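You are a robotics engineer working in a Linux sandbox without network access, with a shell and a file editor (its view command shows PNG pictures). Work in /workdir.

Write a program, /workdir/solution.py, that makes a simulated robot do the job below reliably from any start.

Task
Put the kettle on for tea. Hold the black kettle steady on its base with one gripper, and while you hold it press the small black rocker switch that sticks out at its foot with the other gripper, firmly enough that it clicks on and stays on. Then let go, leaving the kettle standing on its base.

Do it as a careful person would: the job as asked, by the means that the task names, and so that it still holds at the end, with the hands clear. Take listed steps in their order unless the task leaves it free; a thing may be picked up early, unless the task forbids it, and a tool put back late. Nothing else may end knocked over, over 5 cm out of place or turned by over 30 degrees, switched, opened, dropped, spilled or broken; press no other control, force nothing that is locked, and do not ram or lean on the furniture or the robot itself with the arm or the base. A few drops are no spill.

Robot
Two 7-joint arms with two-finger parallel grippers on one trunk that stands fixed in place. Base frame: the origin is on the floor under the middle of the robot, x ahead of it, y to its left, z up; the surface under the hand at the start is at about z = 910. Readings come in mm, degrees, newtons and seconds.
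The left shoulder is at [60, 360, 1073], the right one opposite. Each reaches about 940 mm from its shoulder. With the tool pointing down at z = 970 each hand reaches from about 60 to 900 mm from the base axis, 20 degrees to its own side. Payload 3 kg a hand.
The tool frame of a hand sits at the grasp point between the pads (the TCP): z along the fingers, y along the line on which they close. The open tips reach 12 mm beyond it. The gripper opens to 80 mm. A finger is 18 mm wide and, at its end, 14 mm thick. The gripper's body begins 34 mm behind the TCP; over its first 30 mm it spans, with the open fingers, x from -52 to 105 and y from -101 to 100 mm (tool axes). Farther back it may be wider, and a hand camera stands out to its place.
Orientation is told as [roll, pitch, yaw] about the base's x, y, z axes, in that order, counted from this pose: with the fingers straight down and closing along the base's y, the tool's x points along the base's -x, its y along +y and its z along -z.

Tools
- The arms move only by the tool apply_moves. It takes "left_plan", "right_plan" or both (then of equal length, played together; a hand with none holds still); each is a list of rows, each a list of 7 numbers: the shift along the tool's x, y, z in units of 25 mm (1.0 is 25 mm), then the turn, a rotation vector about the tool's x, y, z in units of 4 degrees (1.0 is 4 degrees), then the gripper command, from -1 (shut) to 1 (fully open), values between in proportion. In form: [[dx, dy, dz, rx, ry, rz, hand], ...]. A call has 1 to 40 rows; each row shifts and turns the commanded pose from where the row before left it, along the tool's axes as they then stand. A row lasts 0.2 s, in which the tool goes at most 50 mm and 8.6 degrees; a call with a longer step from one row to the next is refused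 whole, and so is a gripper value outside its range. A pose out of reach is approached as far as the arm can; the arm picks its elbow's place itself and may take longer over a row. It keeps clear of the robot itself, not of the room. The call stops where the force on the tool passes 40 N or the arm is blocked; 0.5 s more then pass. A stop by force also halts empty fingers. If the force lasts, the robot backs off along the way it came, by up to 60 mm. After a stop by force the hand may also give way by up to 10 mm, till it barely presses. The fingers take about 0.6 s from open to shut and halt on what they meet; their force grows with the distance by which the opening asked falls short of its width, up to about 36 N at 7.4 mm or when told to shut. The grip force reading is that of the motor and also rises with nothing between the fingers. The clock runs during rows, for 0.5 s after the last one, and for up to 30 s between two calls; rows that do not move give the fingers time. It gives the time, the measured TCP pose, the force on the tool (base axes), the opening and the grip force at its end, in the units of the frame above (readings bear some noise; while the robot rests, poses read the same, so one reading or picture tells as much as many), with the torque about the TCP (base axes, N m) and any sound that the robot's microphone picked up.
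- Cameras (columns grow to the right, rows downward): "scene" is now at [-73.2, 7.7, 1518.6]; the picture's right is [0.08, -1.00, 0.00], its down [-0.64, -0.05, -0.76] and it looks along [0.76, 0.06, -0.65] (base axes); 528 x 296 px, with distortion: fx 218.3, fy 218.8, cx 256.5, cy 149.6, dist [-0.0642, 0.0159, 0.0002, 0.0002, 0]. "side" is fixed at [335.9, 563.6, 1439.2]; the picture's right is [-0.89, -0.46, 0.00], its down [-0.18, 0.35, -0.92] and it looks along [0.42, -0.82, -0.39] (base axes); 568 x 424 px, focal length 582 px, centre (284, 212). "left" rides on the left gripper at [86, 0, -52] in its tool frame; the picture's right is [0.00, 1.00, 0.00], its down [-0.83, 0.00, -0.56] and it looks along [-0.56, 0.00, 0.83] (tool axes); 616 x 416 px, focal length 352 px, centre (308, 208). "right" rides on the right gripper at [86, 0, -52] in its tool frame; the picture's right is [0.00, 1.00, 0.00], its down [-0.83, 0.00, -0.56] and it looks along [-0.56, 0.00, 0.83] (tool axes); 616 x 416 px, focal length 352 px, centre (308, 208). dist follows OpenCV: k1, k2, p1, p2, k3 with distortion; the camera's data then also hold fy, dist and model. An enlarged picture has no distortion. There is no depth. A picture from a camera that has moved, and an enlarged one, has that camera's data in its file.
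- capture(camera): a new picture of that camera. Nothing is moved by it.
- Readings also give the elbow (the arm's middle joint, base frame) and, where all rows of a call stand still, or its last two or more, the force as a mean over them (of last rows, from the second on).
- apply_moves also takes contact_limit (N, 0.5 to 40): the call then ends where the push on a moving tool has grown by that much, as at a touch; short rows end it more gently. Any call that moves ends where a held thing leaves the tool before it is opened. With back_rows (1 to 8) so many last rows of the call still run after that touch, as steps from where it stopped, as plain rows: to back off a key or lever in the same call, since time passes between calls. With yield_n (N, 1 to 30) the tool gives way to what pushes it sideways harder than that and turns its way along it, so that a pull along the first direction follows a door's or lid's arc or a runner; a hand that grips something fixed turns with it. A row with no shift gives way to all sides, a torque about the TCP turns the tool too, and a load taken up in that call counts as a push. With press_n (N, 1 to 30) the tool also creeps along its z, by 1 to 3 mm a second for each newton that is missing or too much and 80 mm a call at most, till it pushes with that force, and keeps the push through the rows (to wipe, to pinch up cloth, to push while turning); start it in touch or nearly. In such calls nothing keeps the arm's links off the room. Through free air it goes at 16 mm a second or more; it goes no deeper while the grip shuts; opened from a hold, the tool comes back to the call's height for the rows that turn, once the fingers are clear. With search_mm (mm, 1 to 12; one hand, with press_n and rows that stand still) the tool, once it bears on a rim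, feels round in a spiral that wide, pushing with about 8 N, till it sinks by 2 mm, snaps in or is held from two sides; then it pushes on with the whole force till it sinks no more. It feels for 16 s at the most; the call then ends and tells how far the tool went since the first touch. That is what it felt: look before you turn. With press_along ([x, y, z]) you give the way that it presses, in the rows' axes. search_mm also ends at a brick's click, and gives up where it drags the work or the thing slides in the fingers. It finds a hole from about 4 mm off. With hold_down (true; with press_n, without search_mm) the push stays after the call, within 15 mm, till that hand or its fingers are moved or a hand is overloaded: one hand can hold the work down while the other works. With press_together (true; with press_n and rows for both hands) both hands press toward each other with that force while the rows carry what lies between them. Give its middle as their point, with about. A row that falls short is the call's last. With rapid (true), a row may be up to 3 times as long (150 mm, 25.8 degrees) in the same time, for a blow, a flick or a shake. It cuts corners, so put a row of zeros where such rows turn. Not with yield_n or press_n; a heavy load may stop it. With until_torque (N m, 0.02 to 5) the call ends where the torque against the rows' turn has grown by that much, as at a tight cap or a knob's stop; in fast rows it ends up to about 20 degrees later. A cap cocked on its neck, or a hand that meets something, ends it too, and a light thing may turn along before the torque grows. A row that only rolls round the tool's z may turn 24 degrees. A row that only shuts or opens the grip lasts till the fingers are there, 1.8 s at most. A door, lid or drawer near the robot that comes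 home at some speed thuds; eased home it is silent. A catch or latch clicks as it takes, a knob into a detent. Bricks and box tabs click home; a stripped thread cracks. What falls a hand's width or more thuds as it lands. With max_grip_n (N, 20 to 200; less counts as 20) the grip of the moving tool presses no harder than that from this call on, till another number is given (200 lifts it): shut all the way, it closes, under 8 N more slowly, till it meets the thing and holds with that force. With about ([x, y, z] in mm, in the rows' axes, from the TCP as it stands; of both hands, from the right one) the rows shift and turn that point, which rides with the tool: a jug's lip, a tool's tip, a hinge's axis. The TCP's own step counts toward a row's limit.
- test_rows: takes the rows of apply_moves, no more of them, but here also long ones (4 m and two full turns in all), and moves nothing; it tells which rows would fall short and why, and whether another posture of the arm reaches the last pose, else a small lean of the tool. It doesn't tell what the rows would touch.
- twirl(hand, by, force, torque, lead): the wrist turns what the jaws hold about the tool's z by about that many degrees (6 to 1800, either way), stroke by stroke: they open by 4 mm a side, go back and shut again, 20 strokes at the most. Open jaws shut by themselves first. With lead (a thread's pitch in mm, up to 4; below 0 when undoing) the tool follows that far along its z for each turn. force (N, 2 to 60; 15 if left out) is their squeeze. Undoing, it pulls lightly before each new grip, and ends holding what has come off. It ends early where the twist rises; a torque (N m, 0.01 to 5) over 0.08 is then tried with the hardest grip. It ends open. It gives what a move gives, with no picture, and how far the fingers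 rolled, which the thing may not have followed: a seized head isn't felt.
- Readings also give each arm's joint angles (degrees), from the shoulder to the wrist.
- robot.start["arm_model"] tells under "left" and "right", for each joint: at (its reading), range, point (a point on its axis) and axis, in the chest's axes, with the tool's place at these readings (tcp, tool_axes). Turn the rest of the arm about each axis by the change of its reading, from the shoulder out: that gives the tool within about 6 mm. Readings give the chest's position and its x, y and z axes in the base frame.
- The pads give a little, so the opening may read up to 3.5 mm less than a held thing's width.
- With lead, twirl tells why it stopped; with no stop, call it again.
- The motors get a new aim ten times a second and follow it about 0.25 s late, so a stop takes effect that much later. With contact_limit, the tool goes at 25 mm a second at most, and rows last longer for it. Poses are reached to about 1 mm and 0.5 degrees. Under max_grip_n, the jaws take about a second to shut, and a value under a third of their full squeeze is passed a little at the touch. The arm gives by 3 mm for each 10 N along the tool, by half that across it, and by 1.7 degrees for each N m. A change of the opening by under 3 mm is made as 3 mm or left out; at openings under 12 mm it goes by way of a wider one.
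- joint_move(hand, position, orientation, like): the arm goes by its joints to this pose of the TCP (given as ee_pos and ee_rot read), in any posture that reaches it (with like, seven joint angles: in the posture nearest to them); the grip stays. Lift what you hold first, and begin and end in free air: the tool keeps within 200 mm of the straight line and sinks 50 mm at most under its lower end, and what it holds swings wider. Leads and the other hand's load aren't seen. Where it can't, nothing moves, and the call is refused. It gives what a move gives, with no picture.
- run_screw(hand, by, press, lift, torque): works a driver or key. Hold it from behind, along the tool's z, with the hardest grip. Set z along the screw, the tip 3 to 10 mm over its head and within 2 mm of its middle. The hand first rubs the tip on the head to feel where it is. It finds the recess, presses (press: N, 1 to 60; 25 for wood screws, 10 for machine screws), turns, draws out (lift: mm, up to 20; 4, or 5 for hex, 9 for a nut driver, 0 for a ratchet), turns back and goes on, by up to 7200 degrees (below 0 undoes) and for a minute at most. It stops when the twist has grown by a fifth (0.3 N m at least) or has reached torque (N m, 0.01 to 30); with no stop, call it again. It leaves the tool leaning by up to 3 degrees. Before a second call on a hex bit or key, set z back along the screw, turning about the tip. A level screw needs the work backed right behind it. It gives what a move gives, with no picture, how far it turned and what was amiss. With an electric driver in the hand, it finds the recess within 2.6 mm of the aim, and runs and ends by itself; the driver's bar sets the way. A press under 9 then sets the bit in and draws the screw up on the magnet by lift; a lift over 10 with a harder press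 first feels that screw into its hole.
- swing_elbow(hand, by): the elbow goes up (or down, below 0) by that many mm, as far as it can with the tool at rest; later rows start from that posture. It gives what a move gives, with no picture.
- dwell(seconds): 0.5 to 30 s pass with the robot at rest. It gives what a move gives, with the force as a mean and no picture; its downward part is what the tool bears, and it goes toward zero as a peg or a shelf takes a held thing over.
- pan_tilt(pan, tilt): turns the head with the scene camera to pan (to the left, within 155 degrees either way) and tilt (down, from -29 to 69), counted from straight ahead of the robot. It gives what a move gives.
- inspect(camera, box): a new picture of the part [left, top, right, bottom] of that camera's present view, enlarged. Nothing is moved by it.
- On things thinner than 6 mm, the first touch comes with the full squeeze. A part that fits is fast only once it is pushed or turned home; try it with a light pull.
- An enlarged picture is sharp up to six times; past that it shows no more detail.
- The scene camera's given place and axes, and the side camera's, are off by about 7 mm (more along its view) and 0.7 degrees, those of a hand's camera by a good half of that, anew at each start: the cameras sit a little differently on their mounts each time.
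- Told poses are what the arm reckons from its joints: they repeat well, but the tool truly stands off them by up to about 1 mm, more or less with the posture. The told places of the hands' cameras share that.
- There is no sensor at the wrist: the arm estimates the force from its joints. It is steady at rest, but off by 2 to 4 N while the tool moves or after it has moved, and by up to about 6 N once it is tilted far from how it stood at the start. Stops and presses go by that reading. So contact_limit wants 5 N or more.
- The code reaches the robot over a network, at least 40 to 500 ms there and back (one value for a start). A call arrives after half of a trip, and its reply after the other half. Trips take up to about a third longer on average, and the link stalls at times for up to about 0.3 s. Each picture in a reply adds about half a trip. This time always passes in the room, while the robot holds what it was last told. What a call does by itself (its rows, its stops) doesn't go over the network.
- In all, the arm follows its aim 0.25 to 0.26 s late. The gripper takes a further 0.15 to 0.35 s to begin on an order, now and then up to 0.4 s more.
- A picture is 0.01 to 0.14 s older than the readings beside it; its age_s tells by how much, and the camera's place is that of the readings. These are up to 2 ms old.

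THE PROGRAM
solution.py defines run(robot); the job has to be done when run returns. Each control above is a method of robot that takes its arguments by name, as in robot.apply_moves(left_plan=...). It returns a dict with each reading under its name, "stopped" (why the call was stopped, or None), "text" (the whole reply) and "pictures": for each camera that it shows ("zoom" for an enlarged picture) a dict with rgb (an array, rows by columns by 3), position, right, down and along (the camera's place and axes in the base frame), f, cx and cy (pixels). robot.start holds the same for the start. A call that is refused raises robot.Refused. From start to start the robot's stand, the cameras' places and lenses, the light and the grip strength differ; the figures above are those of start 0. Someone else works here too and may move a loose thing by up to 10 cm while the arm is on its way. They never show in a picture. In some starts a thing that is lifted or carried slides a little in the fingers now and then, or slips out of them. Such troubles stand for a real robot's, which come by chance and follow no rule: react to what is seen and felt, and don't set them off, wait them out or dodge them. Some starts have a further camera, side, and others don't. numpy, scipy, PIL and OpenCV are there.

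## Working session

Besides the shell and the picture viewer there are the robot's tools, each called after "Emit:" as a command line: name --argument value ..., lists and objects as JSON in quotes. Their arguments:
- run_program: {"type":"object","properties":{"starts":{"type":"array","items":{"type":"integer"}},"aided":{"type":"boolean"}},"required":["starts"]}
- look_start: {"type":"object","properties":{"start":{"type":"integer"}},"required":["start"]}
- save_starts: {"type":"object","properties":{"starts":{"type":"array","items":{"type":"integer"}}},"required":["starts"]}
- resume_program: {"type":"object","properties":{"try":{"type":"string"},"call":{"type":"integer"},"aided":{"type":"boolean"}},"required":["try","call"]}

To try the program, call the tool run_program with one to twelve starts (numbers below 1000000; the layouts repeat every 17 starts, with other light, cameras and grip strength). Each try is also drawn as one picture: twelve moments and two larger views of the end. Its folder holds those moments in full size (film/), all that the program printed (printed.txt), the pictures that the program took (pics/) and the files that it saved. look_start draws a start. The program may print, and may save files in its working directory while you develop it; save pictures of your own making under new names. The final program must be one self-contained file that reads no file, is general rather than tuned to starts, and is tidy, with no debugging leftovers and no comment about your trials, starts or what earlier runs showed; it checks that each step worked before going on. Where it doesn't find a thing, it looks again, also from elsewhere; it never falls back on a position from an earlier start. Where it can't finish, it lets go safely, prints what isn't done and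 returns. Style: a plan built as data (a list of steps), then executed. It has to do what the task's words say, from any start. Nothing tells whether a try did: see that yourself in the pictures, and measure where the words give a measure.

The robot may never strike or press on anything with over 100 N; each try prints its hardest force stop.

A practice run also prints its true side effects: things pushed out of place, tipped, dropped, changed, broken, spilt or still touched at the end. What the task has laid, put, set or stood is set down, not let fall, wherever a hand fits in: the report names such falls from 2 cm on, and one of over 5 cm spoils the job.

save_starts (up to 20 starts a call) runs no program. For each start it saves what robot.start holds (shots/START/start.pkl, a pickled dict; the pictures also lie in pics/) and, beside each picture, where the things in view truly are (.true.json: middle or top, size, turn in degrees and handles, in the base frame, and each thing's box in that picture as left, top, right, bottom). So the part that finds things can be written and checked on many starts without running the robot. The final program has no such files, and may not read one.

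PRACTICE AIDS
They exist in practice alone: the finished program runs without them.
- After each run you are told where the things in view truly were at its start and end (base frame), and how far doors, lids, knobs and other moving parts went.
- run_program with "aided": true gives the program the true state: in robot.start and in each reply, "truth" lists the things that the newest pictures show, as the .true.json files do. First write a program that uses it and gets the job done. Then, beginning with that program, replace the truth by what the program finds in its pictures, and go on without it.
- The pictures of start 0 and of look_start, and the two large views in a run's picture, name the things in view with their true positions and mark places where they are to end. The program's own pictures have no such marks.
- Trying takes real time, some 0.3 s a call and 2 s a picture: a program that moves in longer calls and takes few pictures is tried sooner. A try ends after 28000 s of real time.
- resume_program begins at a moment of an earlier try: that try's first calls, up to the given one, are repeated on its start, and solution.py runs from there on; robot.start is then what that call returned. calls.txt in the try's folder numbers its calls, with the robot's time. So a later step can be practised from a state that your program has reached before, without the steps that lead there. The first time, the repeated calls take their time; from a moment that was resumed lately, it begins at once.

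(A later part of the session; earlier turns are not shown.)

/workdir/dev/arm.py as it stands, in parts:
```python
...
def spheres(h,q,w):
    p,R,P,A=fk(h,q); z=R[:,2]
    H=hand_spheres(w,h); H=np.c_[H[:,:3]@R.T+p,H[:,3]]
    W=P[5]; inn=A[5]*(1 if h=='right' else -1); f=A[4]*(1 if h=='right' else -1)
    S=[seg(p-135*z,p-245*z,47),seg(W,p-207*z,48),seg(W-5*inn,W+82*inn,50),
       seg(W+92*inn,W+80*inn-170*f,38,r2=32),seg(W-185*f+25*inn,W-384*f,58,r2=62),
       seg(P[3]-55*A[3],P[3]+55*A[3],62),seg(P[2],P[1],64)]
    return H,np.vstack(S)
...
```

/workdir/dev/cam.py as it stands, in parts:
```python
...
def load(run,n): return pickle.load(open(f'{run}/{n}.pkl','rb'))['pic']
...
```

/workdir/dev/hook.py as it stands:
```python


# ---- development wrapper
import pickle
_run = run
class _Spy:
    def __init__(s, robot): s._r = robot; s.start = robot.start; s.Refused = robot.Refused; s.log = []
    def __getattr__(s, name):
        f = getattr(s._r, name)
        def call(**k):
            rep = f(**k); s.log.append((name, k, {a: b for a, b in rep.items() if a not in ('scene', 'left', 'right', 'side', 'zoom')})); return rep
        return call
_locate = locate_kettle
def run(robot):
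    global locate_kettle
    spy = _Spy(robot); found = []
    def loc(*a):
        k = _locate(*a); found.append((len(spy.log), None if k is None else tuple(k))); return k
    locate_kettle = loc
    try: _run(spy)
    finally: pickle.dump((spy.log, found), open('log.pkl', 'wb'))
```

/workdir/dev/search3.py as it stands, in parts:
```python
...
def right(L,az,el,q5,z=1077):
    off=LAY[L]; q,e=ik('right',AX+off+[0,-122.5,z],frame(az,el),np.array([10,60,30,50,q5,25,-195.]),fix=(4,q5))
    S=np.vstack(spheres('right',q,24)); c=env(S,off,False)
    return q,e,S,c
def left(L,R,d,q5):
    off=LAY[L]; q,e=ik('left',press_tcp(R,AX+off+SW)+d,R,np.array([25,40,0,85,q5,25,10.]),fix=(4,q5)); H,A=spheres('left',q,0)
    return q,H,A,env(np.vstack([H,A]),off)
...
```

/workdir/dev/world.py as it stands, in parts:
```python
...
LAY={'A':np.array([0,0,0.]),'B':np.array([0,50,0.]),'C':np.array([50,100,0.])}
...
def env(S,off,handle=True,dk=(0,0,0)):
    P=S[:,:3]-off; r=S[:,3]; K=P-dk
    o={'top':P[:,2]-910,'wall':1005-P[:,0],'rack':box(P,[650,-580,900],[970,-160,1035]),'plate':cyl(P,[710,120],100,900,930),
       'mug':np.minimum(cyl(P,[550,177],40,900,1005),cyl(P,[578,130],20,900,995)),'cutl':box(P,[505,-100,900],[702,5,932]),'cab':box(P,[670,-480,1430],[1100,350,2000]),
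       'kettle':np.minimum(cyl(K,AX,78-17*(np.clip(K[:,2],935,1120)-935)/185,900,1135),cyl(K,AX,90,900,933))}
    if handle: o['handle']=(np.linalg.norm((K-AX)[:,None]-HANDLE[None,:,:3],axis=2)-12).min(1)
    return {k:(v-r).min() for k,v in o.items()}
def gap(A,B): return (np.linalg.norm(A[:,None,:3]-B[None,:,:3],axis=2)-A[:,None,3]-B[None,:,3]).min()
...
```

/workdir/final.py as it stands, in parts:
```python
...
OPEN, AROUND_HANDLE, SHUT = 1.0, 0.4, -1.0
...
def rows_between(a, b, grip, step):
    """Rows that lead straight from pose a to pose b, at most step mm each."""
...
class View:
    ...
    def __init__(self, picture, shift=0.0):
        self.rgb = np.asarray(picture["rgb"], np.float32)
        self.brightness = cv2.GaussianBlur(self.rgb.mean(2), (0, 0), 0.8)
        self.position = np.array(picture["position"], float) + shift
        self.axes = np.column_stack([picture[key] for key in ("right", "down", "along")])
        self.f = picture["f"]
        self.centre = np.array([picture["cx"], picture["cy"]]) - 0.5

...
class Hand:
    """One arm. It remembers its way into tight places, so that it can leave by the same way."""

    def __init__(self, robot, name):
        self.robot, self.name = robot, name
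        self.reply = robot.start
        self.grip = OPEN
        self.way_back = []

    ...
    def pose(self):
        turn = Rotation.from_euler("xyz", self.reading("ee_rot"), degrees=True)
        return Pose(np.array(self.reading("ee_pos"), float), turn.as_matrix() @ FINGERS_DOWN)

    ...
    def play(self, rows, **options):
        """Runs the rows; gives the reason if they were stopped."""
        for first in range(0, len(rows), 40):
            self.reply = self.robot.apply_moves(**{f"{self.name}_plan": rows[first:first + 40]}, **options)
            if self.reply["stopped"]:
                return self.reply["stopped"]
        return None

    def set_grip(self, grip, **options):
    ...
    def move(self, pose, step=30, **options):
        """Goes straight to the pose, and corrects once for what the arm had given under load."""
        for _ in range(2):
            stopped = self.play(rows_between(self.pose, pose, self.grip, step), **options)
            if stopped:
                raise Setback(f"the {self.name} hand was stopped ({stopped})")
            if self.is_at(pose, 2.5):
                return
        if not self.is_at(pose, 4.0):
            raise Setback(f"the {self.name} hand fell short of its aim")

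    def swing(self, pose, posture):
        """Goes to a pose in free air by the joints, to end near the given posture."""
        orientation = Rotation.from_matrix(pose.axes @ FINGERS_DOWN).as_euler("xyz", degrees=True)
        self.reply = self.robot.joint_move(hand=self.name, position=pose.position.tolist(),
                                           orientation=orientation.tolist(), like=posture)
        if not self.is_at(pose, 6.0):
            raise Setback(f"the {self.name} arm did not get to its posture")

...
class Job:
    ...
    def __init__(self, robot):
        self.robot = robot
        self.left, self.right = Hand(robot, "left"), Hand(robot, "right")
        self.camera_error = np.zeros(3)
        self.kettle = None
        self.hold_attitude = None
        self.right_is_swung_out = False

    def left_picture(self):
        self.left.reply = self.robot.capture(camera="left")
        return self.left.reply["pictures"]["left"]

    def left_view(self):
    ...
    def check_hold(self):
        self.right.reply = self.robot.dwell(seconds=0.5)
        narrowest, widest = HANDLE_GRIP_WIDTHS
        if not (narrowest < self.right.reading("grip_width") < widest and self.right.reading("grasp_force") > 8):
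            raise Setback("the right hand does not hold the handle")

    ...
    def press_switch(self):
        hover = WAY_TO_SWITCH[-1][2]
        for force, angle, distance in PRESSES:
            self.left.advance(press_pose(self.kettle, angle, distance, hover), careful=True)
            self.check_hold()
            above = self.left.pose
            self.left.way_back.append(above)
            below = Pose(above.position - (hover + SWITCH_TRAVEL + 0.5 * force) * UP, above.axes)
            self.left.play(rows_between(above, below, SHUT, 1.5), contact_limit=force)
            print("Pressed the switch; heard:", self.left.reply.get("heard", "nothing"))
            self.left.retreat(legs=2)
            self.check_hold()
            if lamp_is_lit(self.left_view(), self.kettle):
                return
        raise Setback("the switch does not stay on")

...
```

Emit:
run_program --starts '[17,18,19]'

```text
start 17: the program crashed; ended at 14 s after 6 calls; force stops 0; side effects: none; picture: runs/008_start17/film.png
truly, at the start (base frame, mm): kettle middle [875.0, -24.0, 1024.0], turned -90.0 degrees; kettle switch middle [778.0, -48.0, 948.0], turned to 0.0 degrees (shut 0.0, open 14.0); dirty mug middle [560.0, 160.0, 957.0], turned -60.0 degrees; dish cloth middle [567.0, -223.0, 911.0], its own corners [[498.0, -120.0, 913.0], [492.0, -317.0, 911.0], [630.0, -324.0, 911.0], [637.0, -127.0, 911.0]], 100% lying open; dirty spoon middle [605.0, -80.0, 919.0], turned -5.0 degrees; folded tea towel middle [565.0, -450.0, 918.0], turned -90.0 degrees; dirty fork middle [605.0, -20.0, 921.0], turned -15.0 degrees; dish rack middle [810.0, -370.0, 973.0], turned -90.0 degrees; kettle lid middle [876.0, 4.0, 1125.0], turned to -0.0 degrees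 (shut 0.0, open 82.0); dirty dinner plate middle [635.0, 360.0, 922.0], turned -90.0 degrees; dirty side plate middle [710.0, 120.0, 920.0], turned -90.0 degrees
truly, at the end (base frame, mm): kettle middle [875.0, -24.0, 1024.0], turned -90.0 degrees; kettle switch middle [778.0, -48.0, 948.0], turned to 0.0 degrees (shut 0.0, open 14.0); dirty mug middle [560.0, 160.0, 957.0], turned -60.0 degrees; dirty fork middle [605.0, -20.0, 921.0], turned -15.0 degrees; dirty side plate middle [710.0, 120.0, 920.0], turned -90.0 degrees; dirty spoon middle [605.0, -80.0, 919.0], turned -5.0 degrees; kettle lid middle [876.0, 4.0, 1125.0], turned to -0.0 degrees (shut 0.0, open 82.0); dish cloth middle [567.0, -223.0, 911.0], its own corners [[498.0, -120.0, 913.0], [492.0, -317.0, 911.0], [630.0, -324.0, 911.0], [637.0, -127.0, 911.0]], 100% lying open; folded tea towel middle [565.0, -450.0, 918.0], turned -90.0 degrees; kettle base middle [875.0, 8.0, 921.0], turned -90.0 degrees; dirty dinner plate middle [635.0, 360.0, 922.0], turned -90.0 degrees; dirty mug middle [850.0, 320.0, 957.0], turned -130.0 degrees; kettle base plug middle [988.0, 180.0, 1075.0], turned -90.0 degrees; kettle base cord middle [961.0, 132.0, 943.0]; dish rack middle [810.0, -370.0, 973.0], turned -90.0 degrees
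truly, parts that move: kettle switch turns from 0 (shut) to 14 (open) degrees: 0 at the start, 0 to 0 on the way, 0 at the end; kettle lid turns from 0 (shut) to 82 (open) degrees: -0 at the start, -0 to -0 on the way, -0 at the end
Traceback (most recent call last):
  File "solution.py", line 562, in run
    try: _run(spy)
         ~~~~^^^^^
  File "solution.py", line 538, in run
    not_done = execute(job, PLAN)
  File "solution.py", line 527, in execute
    step(job)
    ~~~~^^^^^
  File "solution.py", line 430, in measure_kettle
    error = mount_error(View(self.left_picture()), self.left.pose, self.left.reading("grip_width"))
                                                   ^^^^^^^^^^^^^^
  File "solution.py", line 301, in pose
    turn = Rotation.from_euler("xyz", self.reading("ee_rot"), degrees=True)
                                      ~~~~~~~~~~~~^^^^^^^^^^
  File "solution.py", line 297, in reading
    return self.reply[f"{self.name}_{key}"]
           ~~~~~~~~~~^^^^^^^^^^^^^^^^^^^^^^
KeyError: 'left_ee_rot'

start 18: the program crashed; ended at 15 s after 6 calls; force stops 0; side effects: none; picture: runs/008_start18/film.png
truly, at the start (base frame, mm): kettle middle [925.0, 76.0, 1024.0], turned -90.0 degrees; kettle switch middle [828.0, 52.0, 948.0], turned to 0.0 degrees (shut 0.0, open 14.0); dirty mug middle [610.0, 260.0, 957.0], turned -60.0 degrees; dish cloth middle [617.0, -123.0, 911.0], its own corners [[548.0, -20.0, 913.0], [542.0, -217.0, 911.0], [680.0, -224.0, 911.0], [687.0, -27.0, 911.0]], 100% lying open; folded tea towel middle [615.0, -350.0, 918.0], turned -90.0 degrees; dirty dinner plate middle [685.0, 460.0, 922.0], turned -90.0 degrees; dirty side plate middle [760.0, 220.0, 920.0], turned -90.0 degrees; dirty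 fork middle [655.0, 80.0, 921.0], turned -15.0 degrees; dirty spoon middle [655.0, 20.0, 919.0], turned -5.0 degrees; dish rack middle [860.0, -270.0, 973.0], turned -90.0 degrees
truly, at the end (base frame, mm): kettle middle [925.0, 76.0, 1024.0], turned -90.0 degrees; kettle switch middle [828.0, 52.0, 948.0], turned to 0.0 degrees (shut 0.0, open 14.0); dirty mug middle [610.0, 260.0, 957.0], turned -60.0 degrees; dirty fork middle [655.0, 80.0, 921.0], turned -15.0 degrees; dirty side plate middle [760.0, 220.0, 920.0], turned -90.0 degrees; dirty spoon middle [655.0, 20.0, 919.0], turned -5.0 degrees; kettle lid middle [926.0, 104.0, 1125.0], turned to -0.0 degrees (shut 0.0, open 82.0); folded tea towel middle [615.0, -350.0, 918.0], turned -90.0 degrees; kettle base middle [925.0, 108.0, 921.0], turned -90.0 degrees; dirty dinner plate middle [685.0, 460.0, 922.0], turned -90.0 degrees; dish cloth middle [617.0, -123.0, 911.0], its own corners [[548.0, -20.0, 913.0], [542.0, -217.0, 911.0], [680.0, -224.0, 911.0], [687.0, -27.0, 911.0]], 100% lying open; dirty mug middle [900.0, 420.0, 957.0], turned -130.0 degrees; kettle base plug middle [1038.0, 280.0, 1075.0], turned -90.0 degrees; kettle base cord middle [1011.0, 232.0, 943.0]
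truly, parts that move: kettle switch turns from 0 (shut) to 14 (open) degrees: 0 at the start, 0 to 0 on the way, 0 at the end; kettle lid turns from 0 (shut) to 82 (open) degrees: -0 at the start, -0 to -0 on the way, -0 at the end
Traceback (most recent call last):
  File "solution.py", line 562, in run
    try: _run(spy)
         ~~~~^^^^^
  File "solution.py", line 538, in run
    not_done = execute(job, PLAN)
  File "solution.py", line 527, in execute
    step(job)
    ~~~~^^^^^
  File "solution.py", line 430, in measure_kettle
    error = mount_error(View(self.left_picture()), self.left.pose, self.left.reading("grip_width"))
                                                   ^^^^^^^^^^^^^^
  File "solution.py", line 301, in pose
    turn = Rotation.from_euler("xyz", self.reading("ee_rot"), degrees=True)
                                      ~~~~~~~~~~~~^^^^^^^^^^
  File "solution.py", line 297, in reading
    return self.reply[f"{self.name}_{key}"]
           ~~~~~~~~~~^^^^^^^^^^^^^^^^^^^^^^
KeyError: 'left_ee_rot'

start 19: the program crashed; ended at 14 s after 6 calls; force stops 0; side effects: none; picture: runs/008_start19/film.png
truly, at the start (base frame, mm): kettle middle [875.0, 26.0, 1024.0], turned -90.0 degrees; kettle switch middle [778.0, 2.0, 948.0], turned to 0.0 degrees (shut 0.0, open 14.0); dirty mug middle [560.0, 210.0, 957.0], turned -60.0 degrees; dish cloth middle [567.0, -173.0, 911.0], its own corners [[498.0, -70.0, 913.0], [492.0, -267.0, 911.0], [630.0, -274.0, 911.0], [637.0, -77.0, 911.0]], 100% lying open; dirty spoon middle [605.0, -30.0, 919.0], turned -5.0 degrees; dirty side plate middle [710.0, 170.0, 920.0], turned -90.0 degrees; dirty fork middle [605.0, 30.0, 921.0], turned -15.0 degrees; folded tea towel middle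 [565.0, -400.0, 918.0], turned -90.0 degrees; dish rack middle [810.0, -320.0, 973.0], turned -90.0 degrees; dirty dinner plate middle [635.0, 410.0, 922.0], turned -90.0 degrees; kettle lid middle [876.0, 54.0, 1125.0], turned to -0.0 degrees (shut 0.0, open 82.0)
truly, at the end (base frame, mm): kettle middle [875.0, 26.0, 1024.0], turned -90.0 degrees; kettle switch middle [778.0, 2.0, 948.0], turned to 0.0 degrees (shut 0.0, open 14.0); dirty mug middle [560.0, 210.0, 957.0], turned -60.0 degrees; dirty fork middle [605.0, 30.0, 921.0], turned -15.0 degrees; dirty side plate middle [710.0, 170.0, 920.0], turned -90.0 degrees; dirty spoon middle [605.0, -30.0, 919.0], turned -5.0 degrees; kettle lid middle [876.0, 54.0, 1125.0], turned to -0.0 degrees (shut 0.0, open 82.0); folded tea towel middle [565.0, -400.0, 918.0], turned -90.0 degrees; kettle base middle [875.0, 58.0, 921.0], turned -90.0 degrees; dirty dinner plate middle [635.0, 410.0, 922.0], turned -90.0 degrees; dish cloth middle [567.0, -173.0, 911.0], its own corners [[498.0, -70.0, 913.0], [492.0, -267.0, 911.0], [630.0, -274.0, 911.0], [637.0, -77.0, 911.0]], 100% lying open; kettle base plug middle [988.0, 230.0, 1075.0], turned -90.0 degrees; dirty mug middle [850.0, 370.0, 957.0], turned -130.0 degrees; kettle base cord middle [961.0, 182.0, 943.0]; dish rack middle [810.0, -320.0, 973.0], turned -90.0 degrees
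truly, parts that move: kettle switch turns from 0 (shut) to 14 (open) degrees: 0 at the start, 0 to 0 on the way, 0 at the end; kettle lid turns from 0 (shut) to 82 (open) degrees: -0 at the start, -0 to -0 on the way, -0 at the end
Traceback (most recent call last):
  File "solution.py", line 562, in run
    try: _run(spy)
         ~~~~^^^^^
  File "solution.py", line 538, in run
    not_done = execute(job, PLAN)
  File "solution.py", line 527, in execute
    step(job)
    ~~~~^^^^^
  File "solution.py", line 430, in measure_kettle
    error = mount_error(View(self.left_picture()), self.left.pose, self.left.reading("grip_width"))
                                                   ^^^^^^^^^^^^^^
  File "solution.py", line 301, in pose
    turn = Rotation.from_euler("xyz", self.reading("ee_rot"), degrees=True)
                                      ~~~~~~~~~~~~^^^^^^^^^^
  File "solution.py", line 297, in reading
    return self.reply[f"{self.name}_{key}"]
           ~~~~~~~~~~^^^^^^^^^^^^^^^^^^^^^^
KeyError: 'left_ee_rot'
```

```bash
cd /workdir && python3 - <<'E'
import pickle
log,found=pickle.load(open('runs/008_start17/log.pkl','rb'))
for n,k,r in log: print(n,list(r.keys()), r.get('text','')[:200].replace('\n',' | '))
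print(found)
log=pickle.load(open('runs/007_start1/log.pkl','rb'))
print(type(log))
E
cat runs/007_start1/calls.txt | cut -c1-150 | head -40
```

```text
apply_moves ['stopped', 'text', 't', 'left_ee_pos', 'left_ee_rot', 'left_wrist_force', 'left_torque', 'left_grip_width', 'left_grasp_force', 'left_joint angles', 'left_elbow', 'right_ee_pos', 'right_ee_rot', 'right_wrist_force', 'right_torque', 'right_grip_width', 'right_grasp_force', 'right_joint angles', 'right_elbow', "left joints allow a turn about the tool's z of", 'chest position', 'chest axes', 'head pan, tilt', 'pictures'] t: 1.6 | left_ee_pos: [450.0, 320.4, 1200.1] | left_ee_rot: [-0.1, 0.0, -0.1] | left_wrist_force: [-0.3, 0.5, 0.1] | left_torque: [0.02, -0.15, 0.05] | left_grip_width: 80.0 | left_grasp_force: 0.0 | left_joint ang
apply_moves ['stopped', 'text', 't', 'left_ee_pos', 'left_ee_rot', 'left_wrist_force', 'left_torque', 'left_grip_width', 'left_grasp_force', 'left_joint angles', 'left_elbow', 'right_ee_pos', 'right_ee_rot', 'right_wrist_force', 'right_torque', 'right_grip_width', 'right_grasp_force', 'right_joint angles', 'right_elbow', "right joints allow a turn about the tool's z of", 'chest position', 'chest axes', 'head pan, tilt', 'pictures'] t: 3.2 | left_ee_pos: [450.0, 320.1, 1199.8] | left_ee_rot: [0.0, 0.0, -0.1] | left_wrist_force: [-1.0, -0.2, 1.3] | left_torque: [0.21, -0.22, 0.07] | left_grip_width: 80.0 | left_grasp_force: 0.0 | left_joint ang
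pan_tilt ['stopped', 'text', 't', 'left_ee_pos', 'left_ee_rot', 'left_wrist_force', 'left_torque', 'left_grip_width', 'left_grasp_force', 'left_joint angles', 'left_elbow', 'right_ee_pos', 'right_ee_rot', 'right_wrist_force', 'right_torque', 'right_grip_width', 'right_grasp_force', 'right_joint angles', 'right_elbow', 'chest position', 'chest axes', 'head pan, tilt', 'pictures'] t: 4.4 | left_ee_pos: [449.8, 320.0, 1199.9] | left_ee_rot: [0.0, 0.0, -0.1] | left_wrist_force: [-1.5, 0.0, 1.4] | left_torque: [0.19, -0.22, 0.05] | left_grip_width: 80.0 | left_grasp_force: 0.1 | left_joint angl
inspect ['stopped', 'text', '3.05 times; it has an f, cx and cy of its own', 'pictures'] 3.05 times; it has an f, cx and cy of its own
apply_moves ['stopped', 'text', 't', 'left_ee_pos', 'left_ee_rot', 'left_wrist_force', 'left_torque', 'left_grip_width', 'left_grasp_force', 'left_joint angles', 'left_elbow', 'right_ee_pos', 'right_ee_rot', 'right_wrist_force', 'right_torque', 'right_grip_width', 'right_grasp_force', 'right_joint angles', 'right_elbow', "left joints allow a turn about the tool's z of", 'chest position', 'chest axes', 'head pan, tilt', 'pictures'] t: 13.6 | left_ee_pos: [605.3, 78.8, 1099.7] | left_ee_rot: [0.0, -46.0, -14.6] | left_wrist_force: [-0.5, 0.5, 0.6] | left_torque: [0.11, -0.09, 0.0] | left_grip_width: 80.0 | left_grasp_force: 0.1 | left_joint an
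capture ['stopped', 'text', 'taken', 'pictures'] taken
[(4, (np.float64(860.8335539017137), np.float64(10.947362128360425), np.float64(-89.84068629737646)))]
<class 'list'>
1 1.0 s apply_moves
2 2.4 s apply_moves
3 7.8 s joint_move
4 10.2 s apply_moves
5 10.3 s capture
6 11.7 s apply_moves
7 11.8 s capture
8 13.3 s apply_moves
9 16.7 s apply_moves
10 19.4 s apply_moves
11 19.5 s capture
12 20.9 s apply_moves
13 21.9 s apply_moves
14 21.9 s capture
15 24.3 s apply_moves
16 24.3 s capture
17 24.4 s capture
18 24.6 s capture
19 25.8 s apply_moves
20 25.9 s capture
21 26.9 s apply_moves
22 27.0 s capture
23 27.8 s apply_moves
24 27.8 s capture
25 28.9 s apply_moves
26 28.9 s capture
27 30.0 s apply_moves
28 30.0 s capture
29 31.1 s apply_moves
30 31.1 s capture
31 32.3 s apply_moves
32 32.4 s capture
33 33.6 s apply_moves
34 33.7 s capture
35 34.7 s apply_moves
36 34.8 s capture
37 34.9 s capture
38 36.1 s apply_moves
39 36.2 s capture
40 37.5 s apply_moves
```

```bash
cd /workdir && python3 - <<'E'
s=open('final.py').read()
def rep(a,b,n=1):
    global s
    assert s.count(a)==n,(a,s.count(a))
    s=s.replace(a,b)
rep('''    def __init__(self, robot, name):
        self.robot, self.name = robot, name
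        self.reply = robot.start
''','''    def __init__(self, robot, name, readings):
        self.robot, self.name = robot, name
        self.readings = readings                # the newest readings, shared by both hands
''')
rep('''self.reply[f"{self.name}_{key}"]''','''self.readings[f"{self.name}_{key}"]''')
rep('''        """Runs the rows; gives the reason if they were stopped."""
        for first in range(0, len(rows), 40):
            self.reply = self.robot.apply_moves(**{f"{self.name}_plan": rows[first:first + 40]}, **options)
            if self.reply["stopped"]:
                return self.reply["stopped"]
        return None
''','''        """Runs the rows till they end or are stopped; gives the last reply."""
        for first in range(0, len(rows), 40):
            reply = self.robot.apply_moves(**{f"{self.name}_plan": rows[first:first + 40]}, **options)
            self.readings.update(reply)
            if reply["stopped"]:
                break
        return reply
''')
rep('''self.grip, step), **options)
            if stopped:''','''self.grip, step), **options)["stopped"]
            if stopped:''')
rep('''        self.reply = self.robot.joint_move(hand=self.name, position=pose.position.tolist(),
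                                           orientation=orientation.tolist(), like=posture)
''','''        self.readings.update(self.robot.joint_move(hand=self.name, position=pose.position.tolist(),
                                                   orientation=orientation.tolist(), like=posture))
''')
rep('''        self.left, self.right = Hand(robot, "left"), Hand(robot, "right")
''','''        self.readings = dict(robot.start)
        self.left, self.right = (Hand(robot, name, self.readings) for name in ("left", "right"))
''')
rep('''        self.left.reply = self.robot.capture(camera="left")
        return self.left.reply["pictures"]["left"]
''','''        return self.robot.capture(camera="left")["pictures"]["left"]
''')
rep('''        self.right.reply = self.robot.dwell(seconds=0.5)
''','''        self.readings.update(self.robot.dwell(seconds=0.5))
''')
rep('''            self.left.play(rows_between(above, below, SHUT, 1.5), contact_limit=force)
            print("Pressed the switch; heard:", self.left.reply.get("heard", "nothing"))
''','''            reply = self.left.play(rows_between(above, below, SHUT, 1.5), contact_limit=force)
            print("Pressed the switch; heard:", reply.get("heard", "nothing"))
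''')
open('final.py','w').write(s)
E
grep -n "\.reply" final.py; cat final.py dev/hook.py > solution.py
```

```text
(no output)
```

Emit:
run_program --starts '[20]'

```text
start 20: the program ran to its end; ended at 72 s after 38 calls; force stops 0; side effects: none; picture: runs/009_start20/film.png
truly, at the start (base frame, mm): kettle middle [875.0, -24.0, 1024.0], turned -90.0 degrees; kettle switch middle [778.0, -48.0, 948.0], turned to 0.0 degrees (shut 0.0, open 14.0); dirty mug middle [560.0, 160.0, 957.0], turned -60.0 degrees; dish cloth middle [567.0, -223.0, 911.0], its own corners [[498.0, -120.0, 913.0], [492.0, -317.0, 911.0], [630.0, -324.0, 911.0], [637.0, -127.0, 911.0]], 100% lying open; dirty spoon middle [605.0, -80.0, 919.0], turned -5.0 degrees; dirty side plate middle [710.0, 120.0, 920.0], turned -90.0 degrees; kettle lid middle [876.0, 4.0, 1125.0], turned to -0.0 degrees (shut 0.0, open 82.0); dirty fork middle [605.0, -20.0, 921.0], turned -15.0 degrees; folded tea towel middle [565.0, -450.0, 918.0], turned -90.0 degrees; dirty dinner plate middle [635.0, 360.0, 922.0], turned -90.0 degrees; dish rack middle [810.0, -370.0, 973.0], turned -90.0 degrees
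truly, at the end (base frame, mm): kettle middle [876.0, -25.0, 1024.0], turned -90.0 degrees; kettle switch middle [780.0, -48.0, 939.0], turned to 14.0 degrees (shut 0.0, open 14.0); dirty mug middle [560.0, 160.0, 957.0], turned -60.0 degrees; dirty side plate middle [710.0, 120.0, 920.0], turned -90.0 degrees; dirty fork middle [605.0, -20.0, 921.0], turned -15.0 degrees; dirty spoon middle [605.0, -80.0, 919.0], turned -5.0 degrees; kettle lid middle [876.0, 3.0, 1125.0], turned to -0.0 degrees (shut 0.0, open 82.0); dish rack middle [810.0, -370.0, 973.0], turned -90.0 degrees; kettle base middle [875.0, 8.0, 921.0], turned -90.0 degrees; dirty dinner plate middle [635.0, 360.0, 922.0], turned -90.0 degrees; dish cloth middle [567.0, -223.0, 911.0], its own corners [[498.0, -120.0, 913.0], [492.0, -317.0, 911.0], [630.0, -324.0, 911.0], [637.0, -127.0, 911.0]], 100% lying open; kettle base plug middle [988.0, 180.0, 1075.0], turned -90.0 degrees; dirty mug middle [850.0, 320.0, 957.0], turned -130.0 degrees; kettle base cord middle [961.0, 132.0, 943.0]; folded tea towel middle [565.0, -450.0, 918.0], turned -90.0 degrees
truly, parts that move: kettle switch turns from 0 (shut) to 14 (open) degrees: 0 at the start, 0 to 14 on the way, 14 at the end; kettle lid turns from 0 (shut) to 82 (open) degrees: -0 at the start, -0 to -0 on the way, -0 at the end
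Pressed the switch; heard: click
The kettle is on and stands on its base.
```

View /workdir/runs/009_start20/film.png

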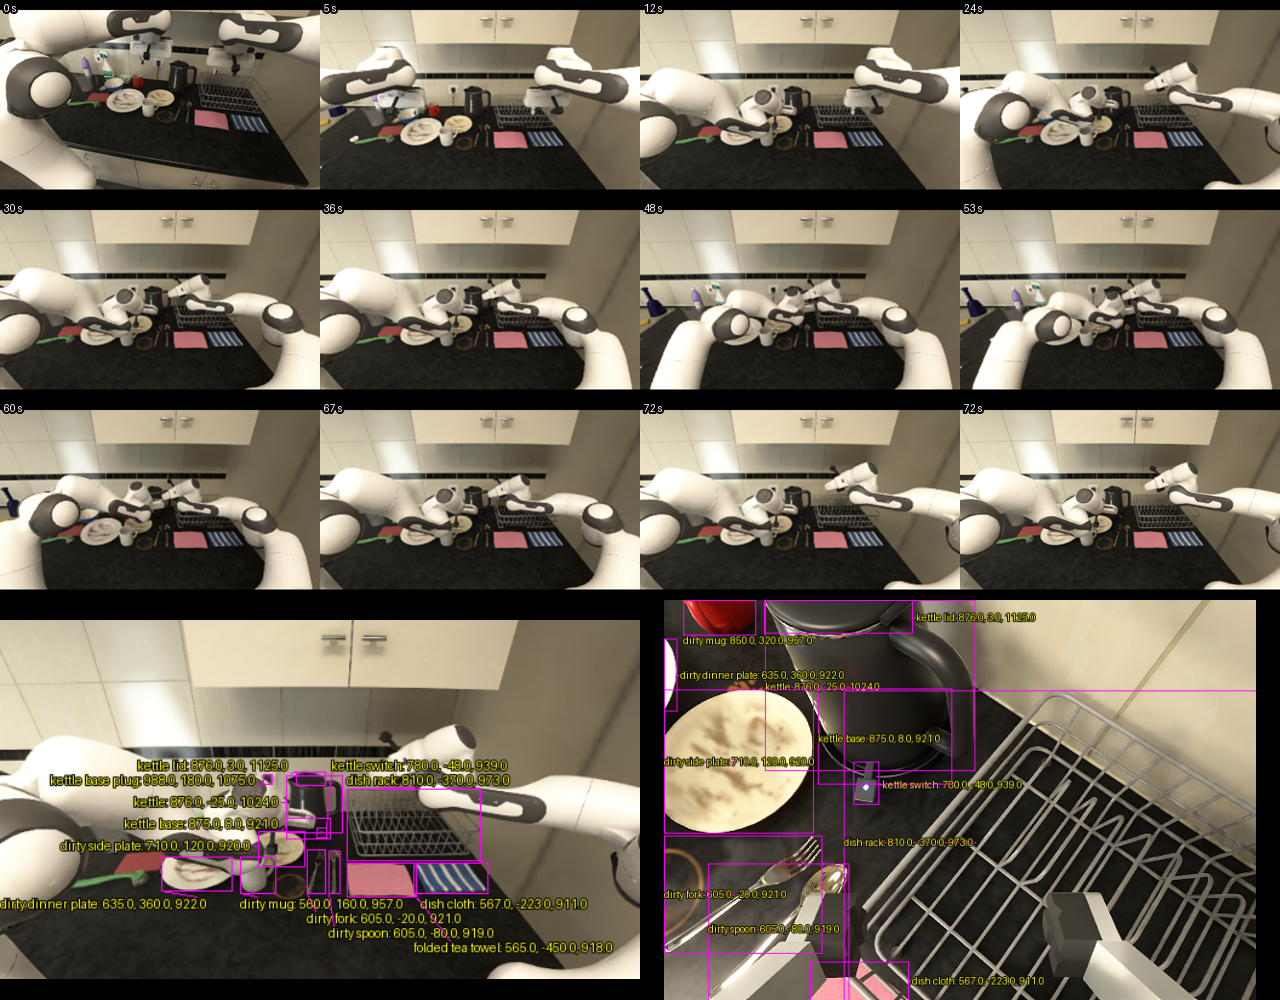

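```bash
cd /workdir && cat > dev/audit.py <<'E'
import sys,pickle,glob,re; sys.path[:0]=['/workdir/dev']
import numpy as np
from world import *
def lay(s):
    m=s%17
    return 'A' if m in(0,3,6) else 'C' if m in(1,4,7) else 'B'
def audit(run,verbose=False):
    s=int(re.search(r'start(\d+)',run).group(1)); L=lay(s); off=LAY[L]
    log,found=pickle.load(open(run+'/log.pkl','rb'))
    print(run,L,'sightings err:',' '.join('None' if k is None else '(%.1f,%.1f,%.1f)'%(k[0]-875-off[0],k[1]-8.3-off[1],k[2]+90) for _,k in found))
    prev=None; worst={}
    for i,(n,k,r) in enumerate(log):
        if 'left_ee_pos' not in r: continue
        q={h:np.array(r[h+'_joint angles']) for h in('left','right')}; w={h:round(r[h+'_grip_width']) for h in q}
        m={}
        for f in ([1] if prev is None else np.linspace(.2,1,5)):
            S={}
            for h in q:
                qq=q[h] if prev is None else prev[h]+(q[h]-prev[h])*f
                if n=='joint_move' and f<1: qq=q[h]
                H,A=spheres(h,qq,w[h]); S[h]=np.vstack([H,A])
                for a,b in env(S[h],off,handle=(h=='left')).items(): m[h[0]+':'+a]=min(m.get(h[0]+':'+a,999),b)
            m['hands']=min(m.get('hands',999),gap(S['left'],S['right']))
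        prev=q
        for a,b in m.items():
            if b<worst.get(a,(999,))[0]: worst[a]=(round(b),i+1)
        if verbose: print(i+1,n,r['t'],[x for x in k if 'plan' in x],{a:b for a,b in k.items() if 'plan' not in a and n=='apply_moves'},'L',r['left_ee_pos'],r['left_wrist_force'],'R',r['right_ee_pos'],r['right_wrist_force'],r['right_grip_width'],r['stopped'] or '',r.get('heard',''),{a:round(b) for a,b in m.items() if b<30})
    print('   clear:',{a:b for a,b in worst.items() if b[0]<30})
if __name__=='__main__':
    v='-v' in sys.argv
    for r in sys.argv[1:]:
        if r!='-v': audit(r,v)
E
python3 dev/audit.py -v runs/009_start20
```

```text
runs/009_start20 A sightings err: (-6.2,7.6,0.7) (0.5,1.5,0.5) (-0.1,1.0,0.6) (0.1,0.8,0.5) (0.0,0.8,0.5) (0.2,1.2,0.4) (0.2,0.3,1.0) (0.5,0.3,0.8)
1 apply_moves 2.0 ['left_plan'] {} L [449.9, 320.1, 1199.6] [-1.0, -1.2, 1.0] R [565.9, -211.2, 1231.4] [-0.1, 0.3, 0.5] 80.1   {}
2 apply_moves 3.9 ['right_plan'] {} L [450.3, 320.0, 1199.6] [-0.5, 0.0, 0.3] R [449.3, -319.2, 1199.5] [-0.2, 1.0, 1.2] 80.1   {}
3 pan_tilt 5.1 [] {} L [450.1, 319.8, 1199.8] [-0.1, -0.4, 0.5] R [449.8, -319.2, 1199.6] [-0.3, 0.6, 1.7] 80.1   {}
5 apply_moves 9.8 ['left_plan'] {} L [611.7, 81.4, 1100.1] [0.7, 0.3, 1.0] R [450.0, -319.2, 1199.8] [-0.9, 0.7, 0.9] 80.1   {}
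7 apply_moves 12.5 ['left_plan'] {} L [611.7, 81.6, 1100.1] [0.6, 0.2, 1.2] R [449.9, -319.1, 1199.9] [-0.9, 0.8, 1.0] 80.1   {}
9 apply_moves 15.7 ['left_plan'] {} L [708.7, 61.7, 1084.9] [-1.5, 1.9, -0.4] R [449.5, -319.3, 1200.1] [-1.1, 0.6, 0.7] 80.1   {}
11 joint_move 23.6 [] {} L [708.9, 62.0, 1084.4] [0.9, 0.8, 2.0] R [730.7, -228.8, 1211.4] [-0.6, 1.9, 3.5] 80.1   {}
14 apply_moves 26.8 ['right_plan'] {} L [708.6, 62.2, 1084.8] [1.8, 1.7, 1.7] R [832.4, -147.6, 1117.7] [0.5, 2.3, 2.6] 56.0   {}
16 apply_moves 29.9 ['left_plan'] {} L [618.2, 75.1, 1099.7] [-0.8, 0.9, 1.6] R [831.9, -147.7, 1117.2] [-0.9, 3.1, 2.3] 56.0   {}
18 apply_moves 35.7 ['right_plan'] {'contact_limit': 10.0} L [618.6, 75.0, 1099.7] [-0.8, 0.6, 0.5] R [876.6, -112.2, 1075.9] [0.0, 2.3, 2.9] 56.0   {'r:rack': 22, 'r:kettle': 25}
19 apply_moves 37.1 ['right_plan'] {'max_grip_n': 30.0} L [618.7, 75.0, 1099.6] [-0.6, 0.8, 0.4] R [876.8, -112.2, 1075.8] [-0.2, 2.2, 2.8] 24.9   {'r:rack': 22}
20 dwell 38.2 [] {} L [618.7, 75.0, 1099.6] [-0.7, 0.6, 0.4] R [876.8, -112.2, 1075.8] [-0.3, 2.3, 2.9] 24.9   {'r:rack': 22}
22 apply_moves 42.0 ['left_plan'] {} L [718.0, 26.2, 1038.8] [0.1, 0.7, 1.6] R [876.8, -112.4, 1075.8] [-1.5, 2.3, 2.9] 24.9   {'r:rack': 22}
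23 apply_moves 45.7 ['left_plan'] {'contact_limit': 10.0} L [753.1, -19.6, 992.1] [-1.6, 0.5, 2.1] R [876.8, -112.4, 1075.8] [-0.5, 2.1, 2.9] 24.9   {'l:kettle': 27, 'r:rack': 23, 'hands': 30}
24 apply_moves 48.1 ['left_plan'] {'contact_limit': 10.0} L [774.3, -57.0, 977.6] [0.3, 2.2, 0.7] R [876.8, -112.4, 1075.7] [0.4, 2.6, 3.0] 24.9   {'l:rack': 16, 'l:cutl': 30, 'l:kettle': 16, 'r:rack': 22, 'hands': 18}
25 dwell 49.2 [] {} L [774.3, -56.9, 977.9] [0.3, 1.9, 1.1] R [876.8, -112.3, 1075.8] [-0.2, 2.2, 2.9] 24.9   {'l:rack': 16, 'l:cutl': 30, 'l:kettle': 16, 'r:rack': 22, 'hands': 18}
26 apply_moves 53.5 ['left_plan'] {'contact_limit': 10} L [774.3, -57.1, 956.9] [-2.3, 3.2, 6.1] R [876.9, -112.4, 1075.7] [1.9, 2.0, 3.0] 24.9  click {'l:rack': 15, 'l:plate': 28, 'l:cutl': 9, 'l:kettle': 14, 'r:rack': 22, 'hands': 21}
27 apply_moves 54.5 ['left_plan'] {} L [774.1, -57.1, 973.1] [0.2, 1.2, -0.3] R [876.9, -112.3, 1075.8] [0.3, 1.8, 3.0] 24.9   {'l:rack': 15, 'l:cutl': 12, 'l:kettle': 15, 'r:rack': 23, 'hands': 21}
28 apply_moves 55.5 ['left_plan'] {} L [774.1, -57.2, 978.3] [0.5, 1.6, 0.6] R [876.9, -112.3, 1075.8] [0.2, 2.1, 3.0] 24.9   {'l:rack': 15, 'l:cutl': 26, 'l:kettle': 16, 'r:rack': 22, 'hands': 18}
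29 apply_moves 56.9 ['left_plan'] {} L [753.1, -20.3, 992.0] [-0.2, 1.1, 0.7] R [876.8, -112.3, 1075.8] [0.3, 1.8, 3.0] 24.9   {'l:rack': 23, 'l:kettle': 16, 'r:rack': 22, 'hands': 22}
30 dwell 58.0 [] {} L [753.6, -19.8, 992.1] [-0.1, 0.9, 0.3] R [876.8, -112.3, 1075.8] [-0.1, 1.6, 2.8] 24.9   {'l:kettle': 27, 'r:rack': 22, 'hands': 29}
32 apply_moves 60.3 ['left_plan'] {} L [718.2, 26.3, 1038.3] [0.6, 1.6, 0.0] R [876.8, -112.3, 1075.7] [0.0, 2.4, 3.1] 24.9   {'r:rack': 22}
33 apply_moves 63.1 ['left_plan'] {} L [618.2, 75.4, 1099.8] [0.2, -0.5, -0.5] R [876.8, -112.4, 1075.7] [0.6, 2.6, 3.1] 24.9   {'r:rack': 22}
34 apply_moves 64.8 ['right_plan'] {} L [618.2, 75.1, 1100.0] [0.0, -0.4, -0.3] R [877.0, -112.5, 1076.1] [0.6, 1.9, 3.0] 55.7   {'r:rack': 22, 'r:kettle': 23}
35 apply_moves 66.8 ['right_plan'] {} L [618.2, 75.0, 1100.0] [0.3, 0.0, 0.5] R [831.2, -147.1, 1116.8] [-0.9, 2.8, 3.5] 55.7   {}
36 apply_moves 70.3 ['right_plan'] {} L [618.3, 75.3, 1100.0] [0.0, 0.1, -0.1] R [730.0, -229.4, 1211.5] [0.2, 2.6, 3.7] 55.7   {}
   clear: {'l:rack': (15, 26), 'l:plate': (28, 26), 'l:cutl': (9, 26), 'l:kettle': (14, 26), 'r:rack': (22, 19), 'r:kettle': (23, 34), 'hands': (18, 28)}
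```

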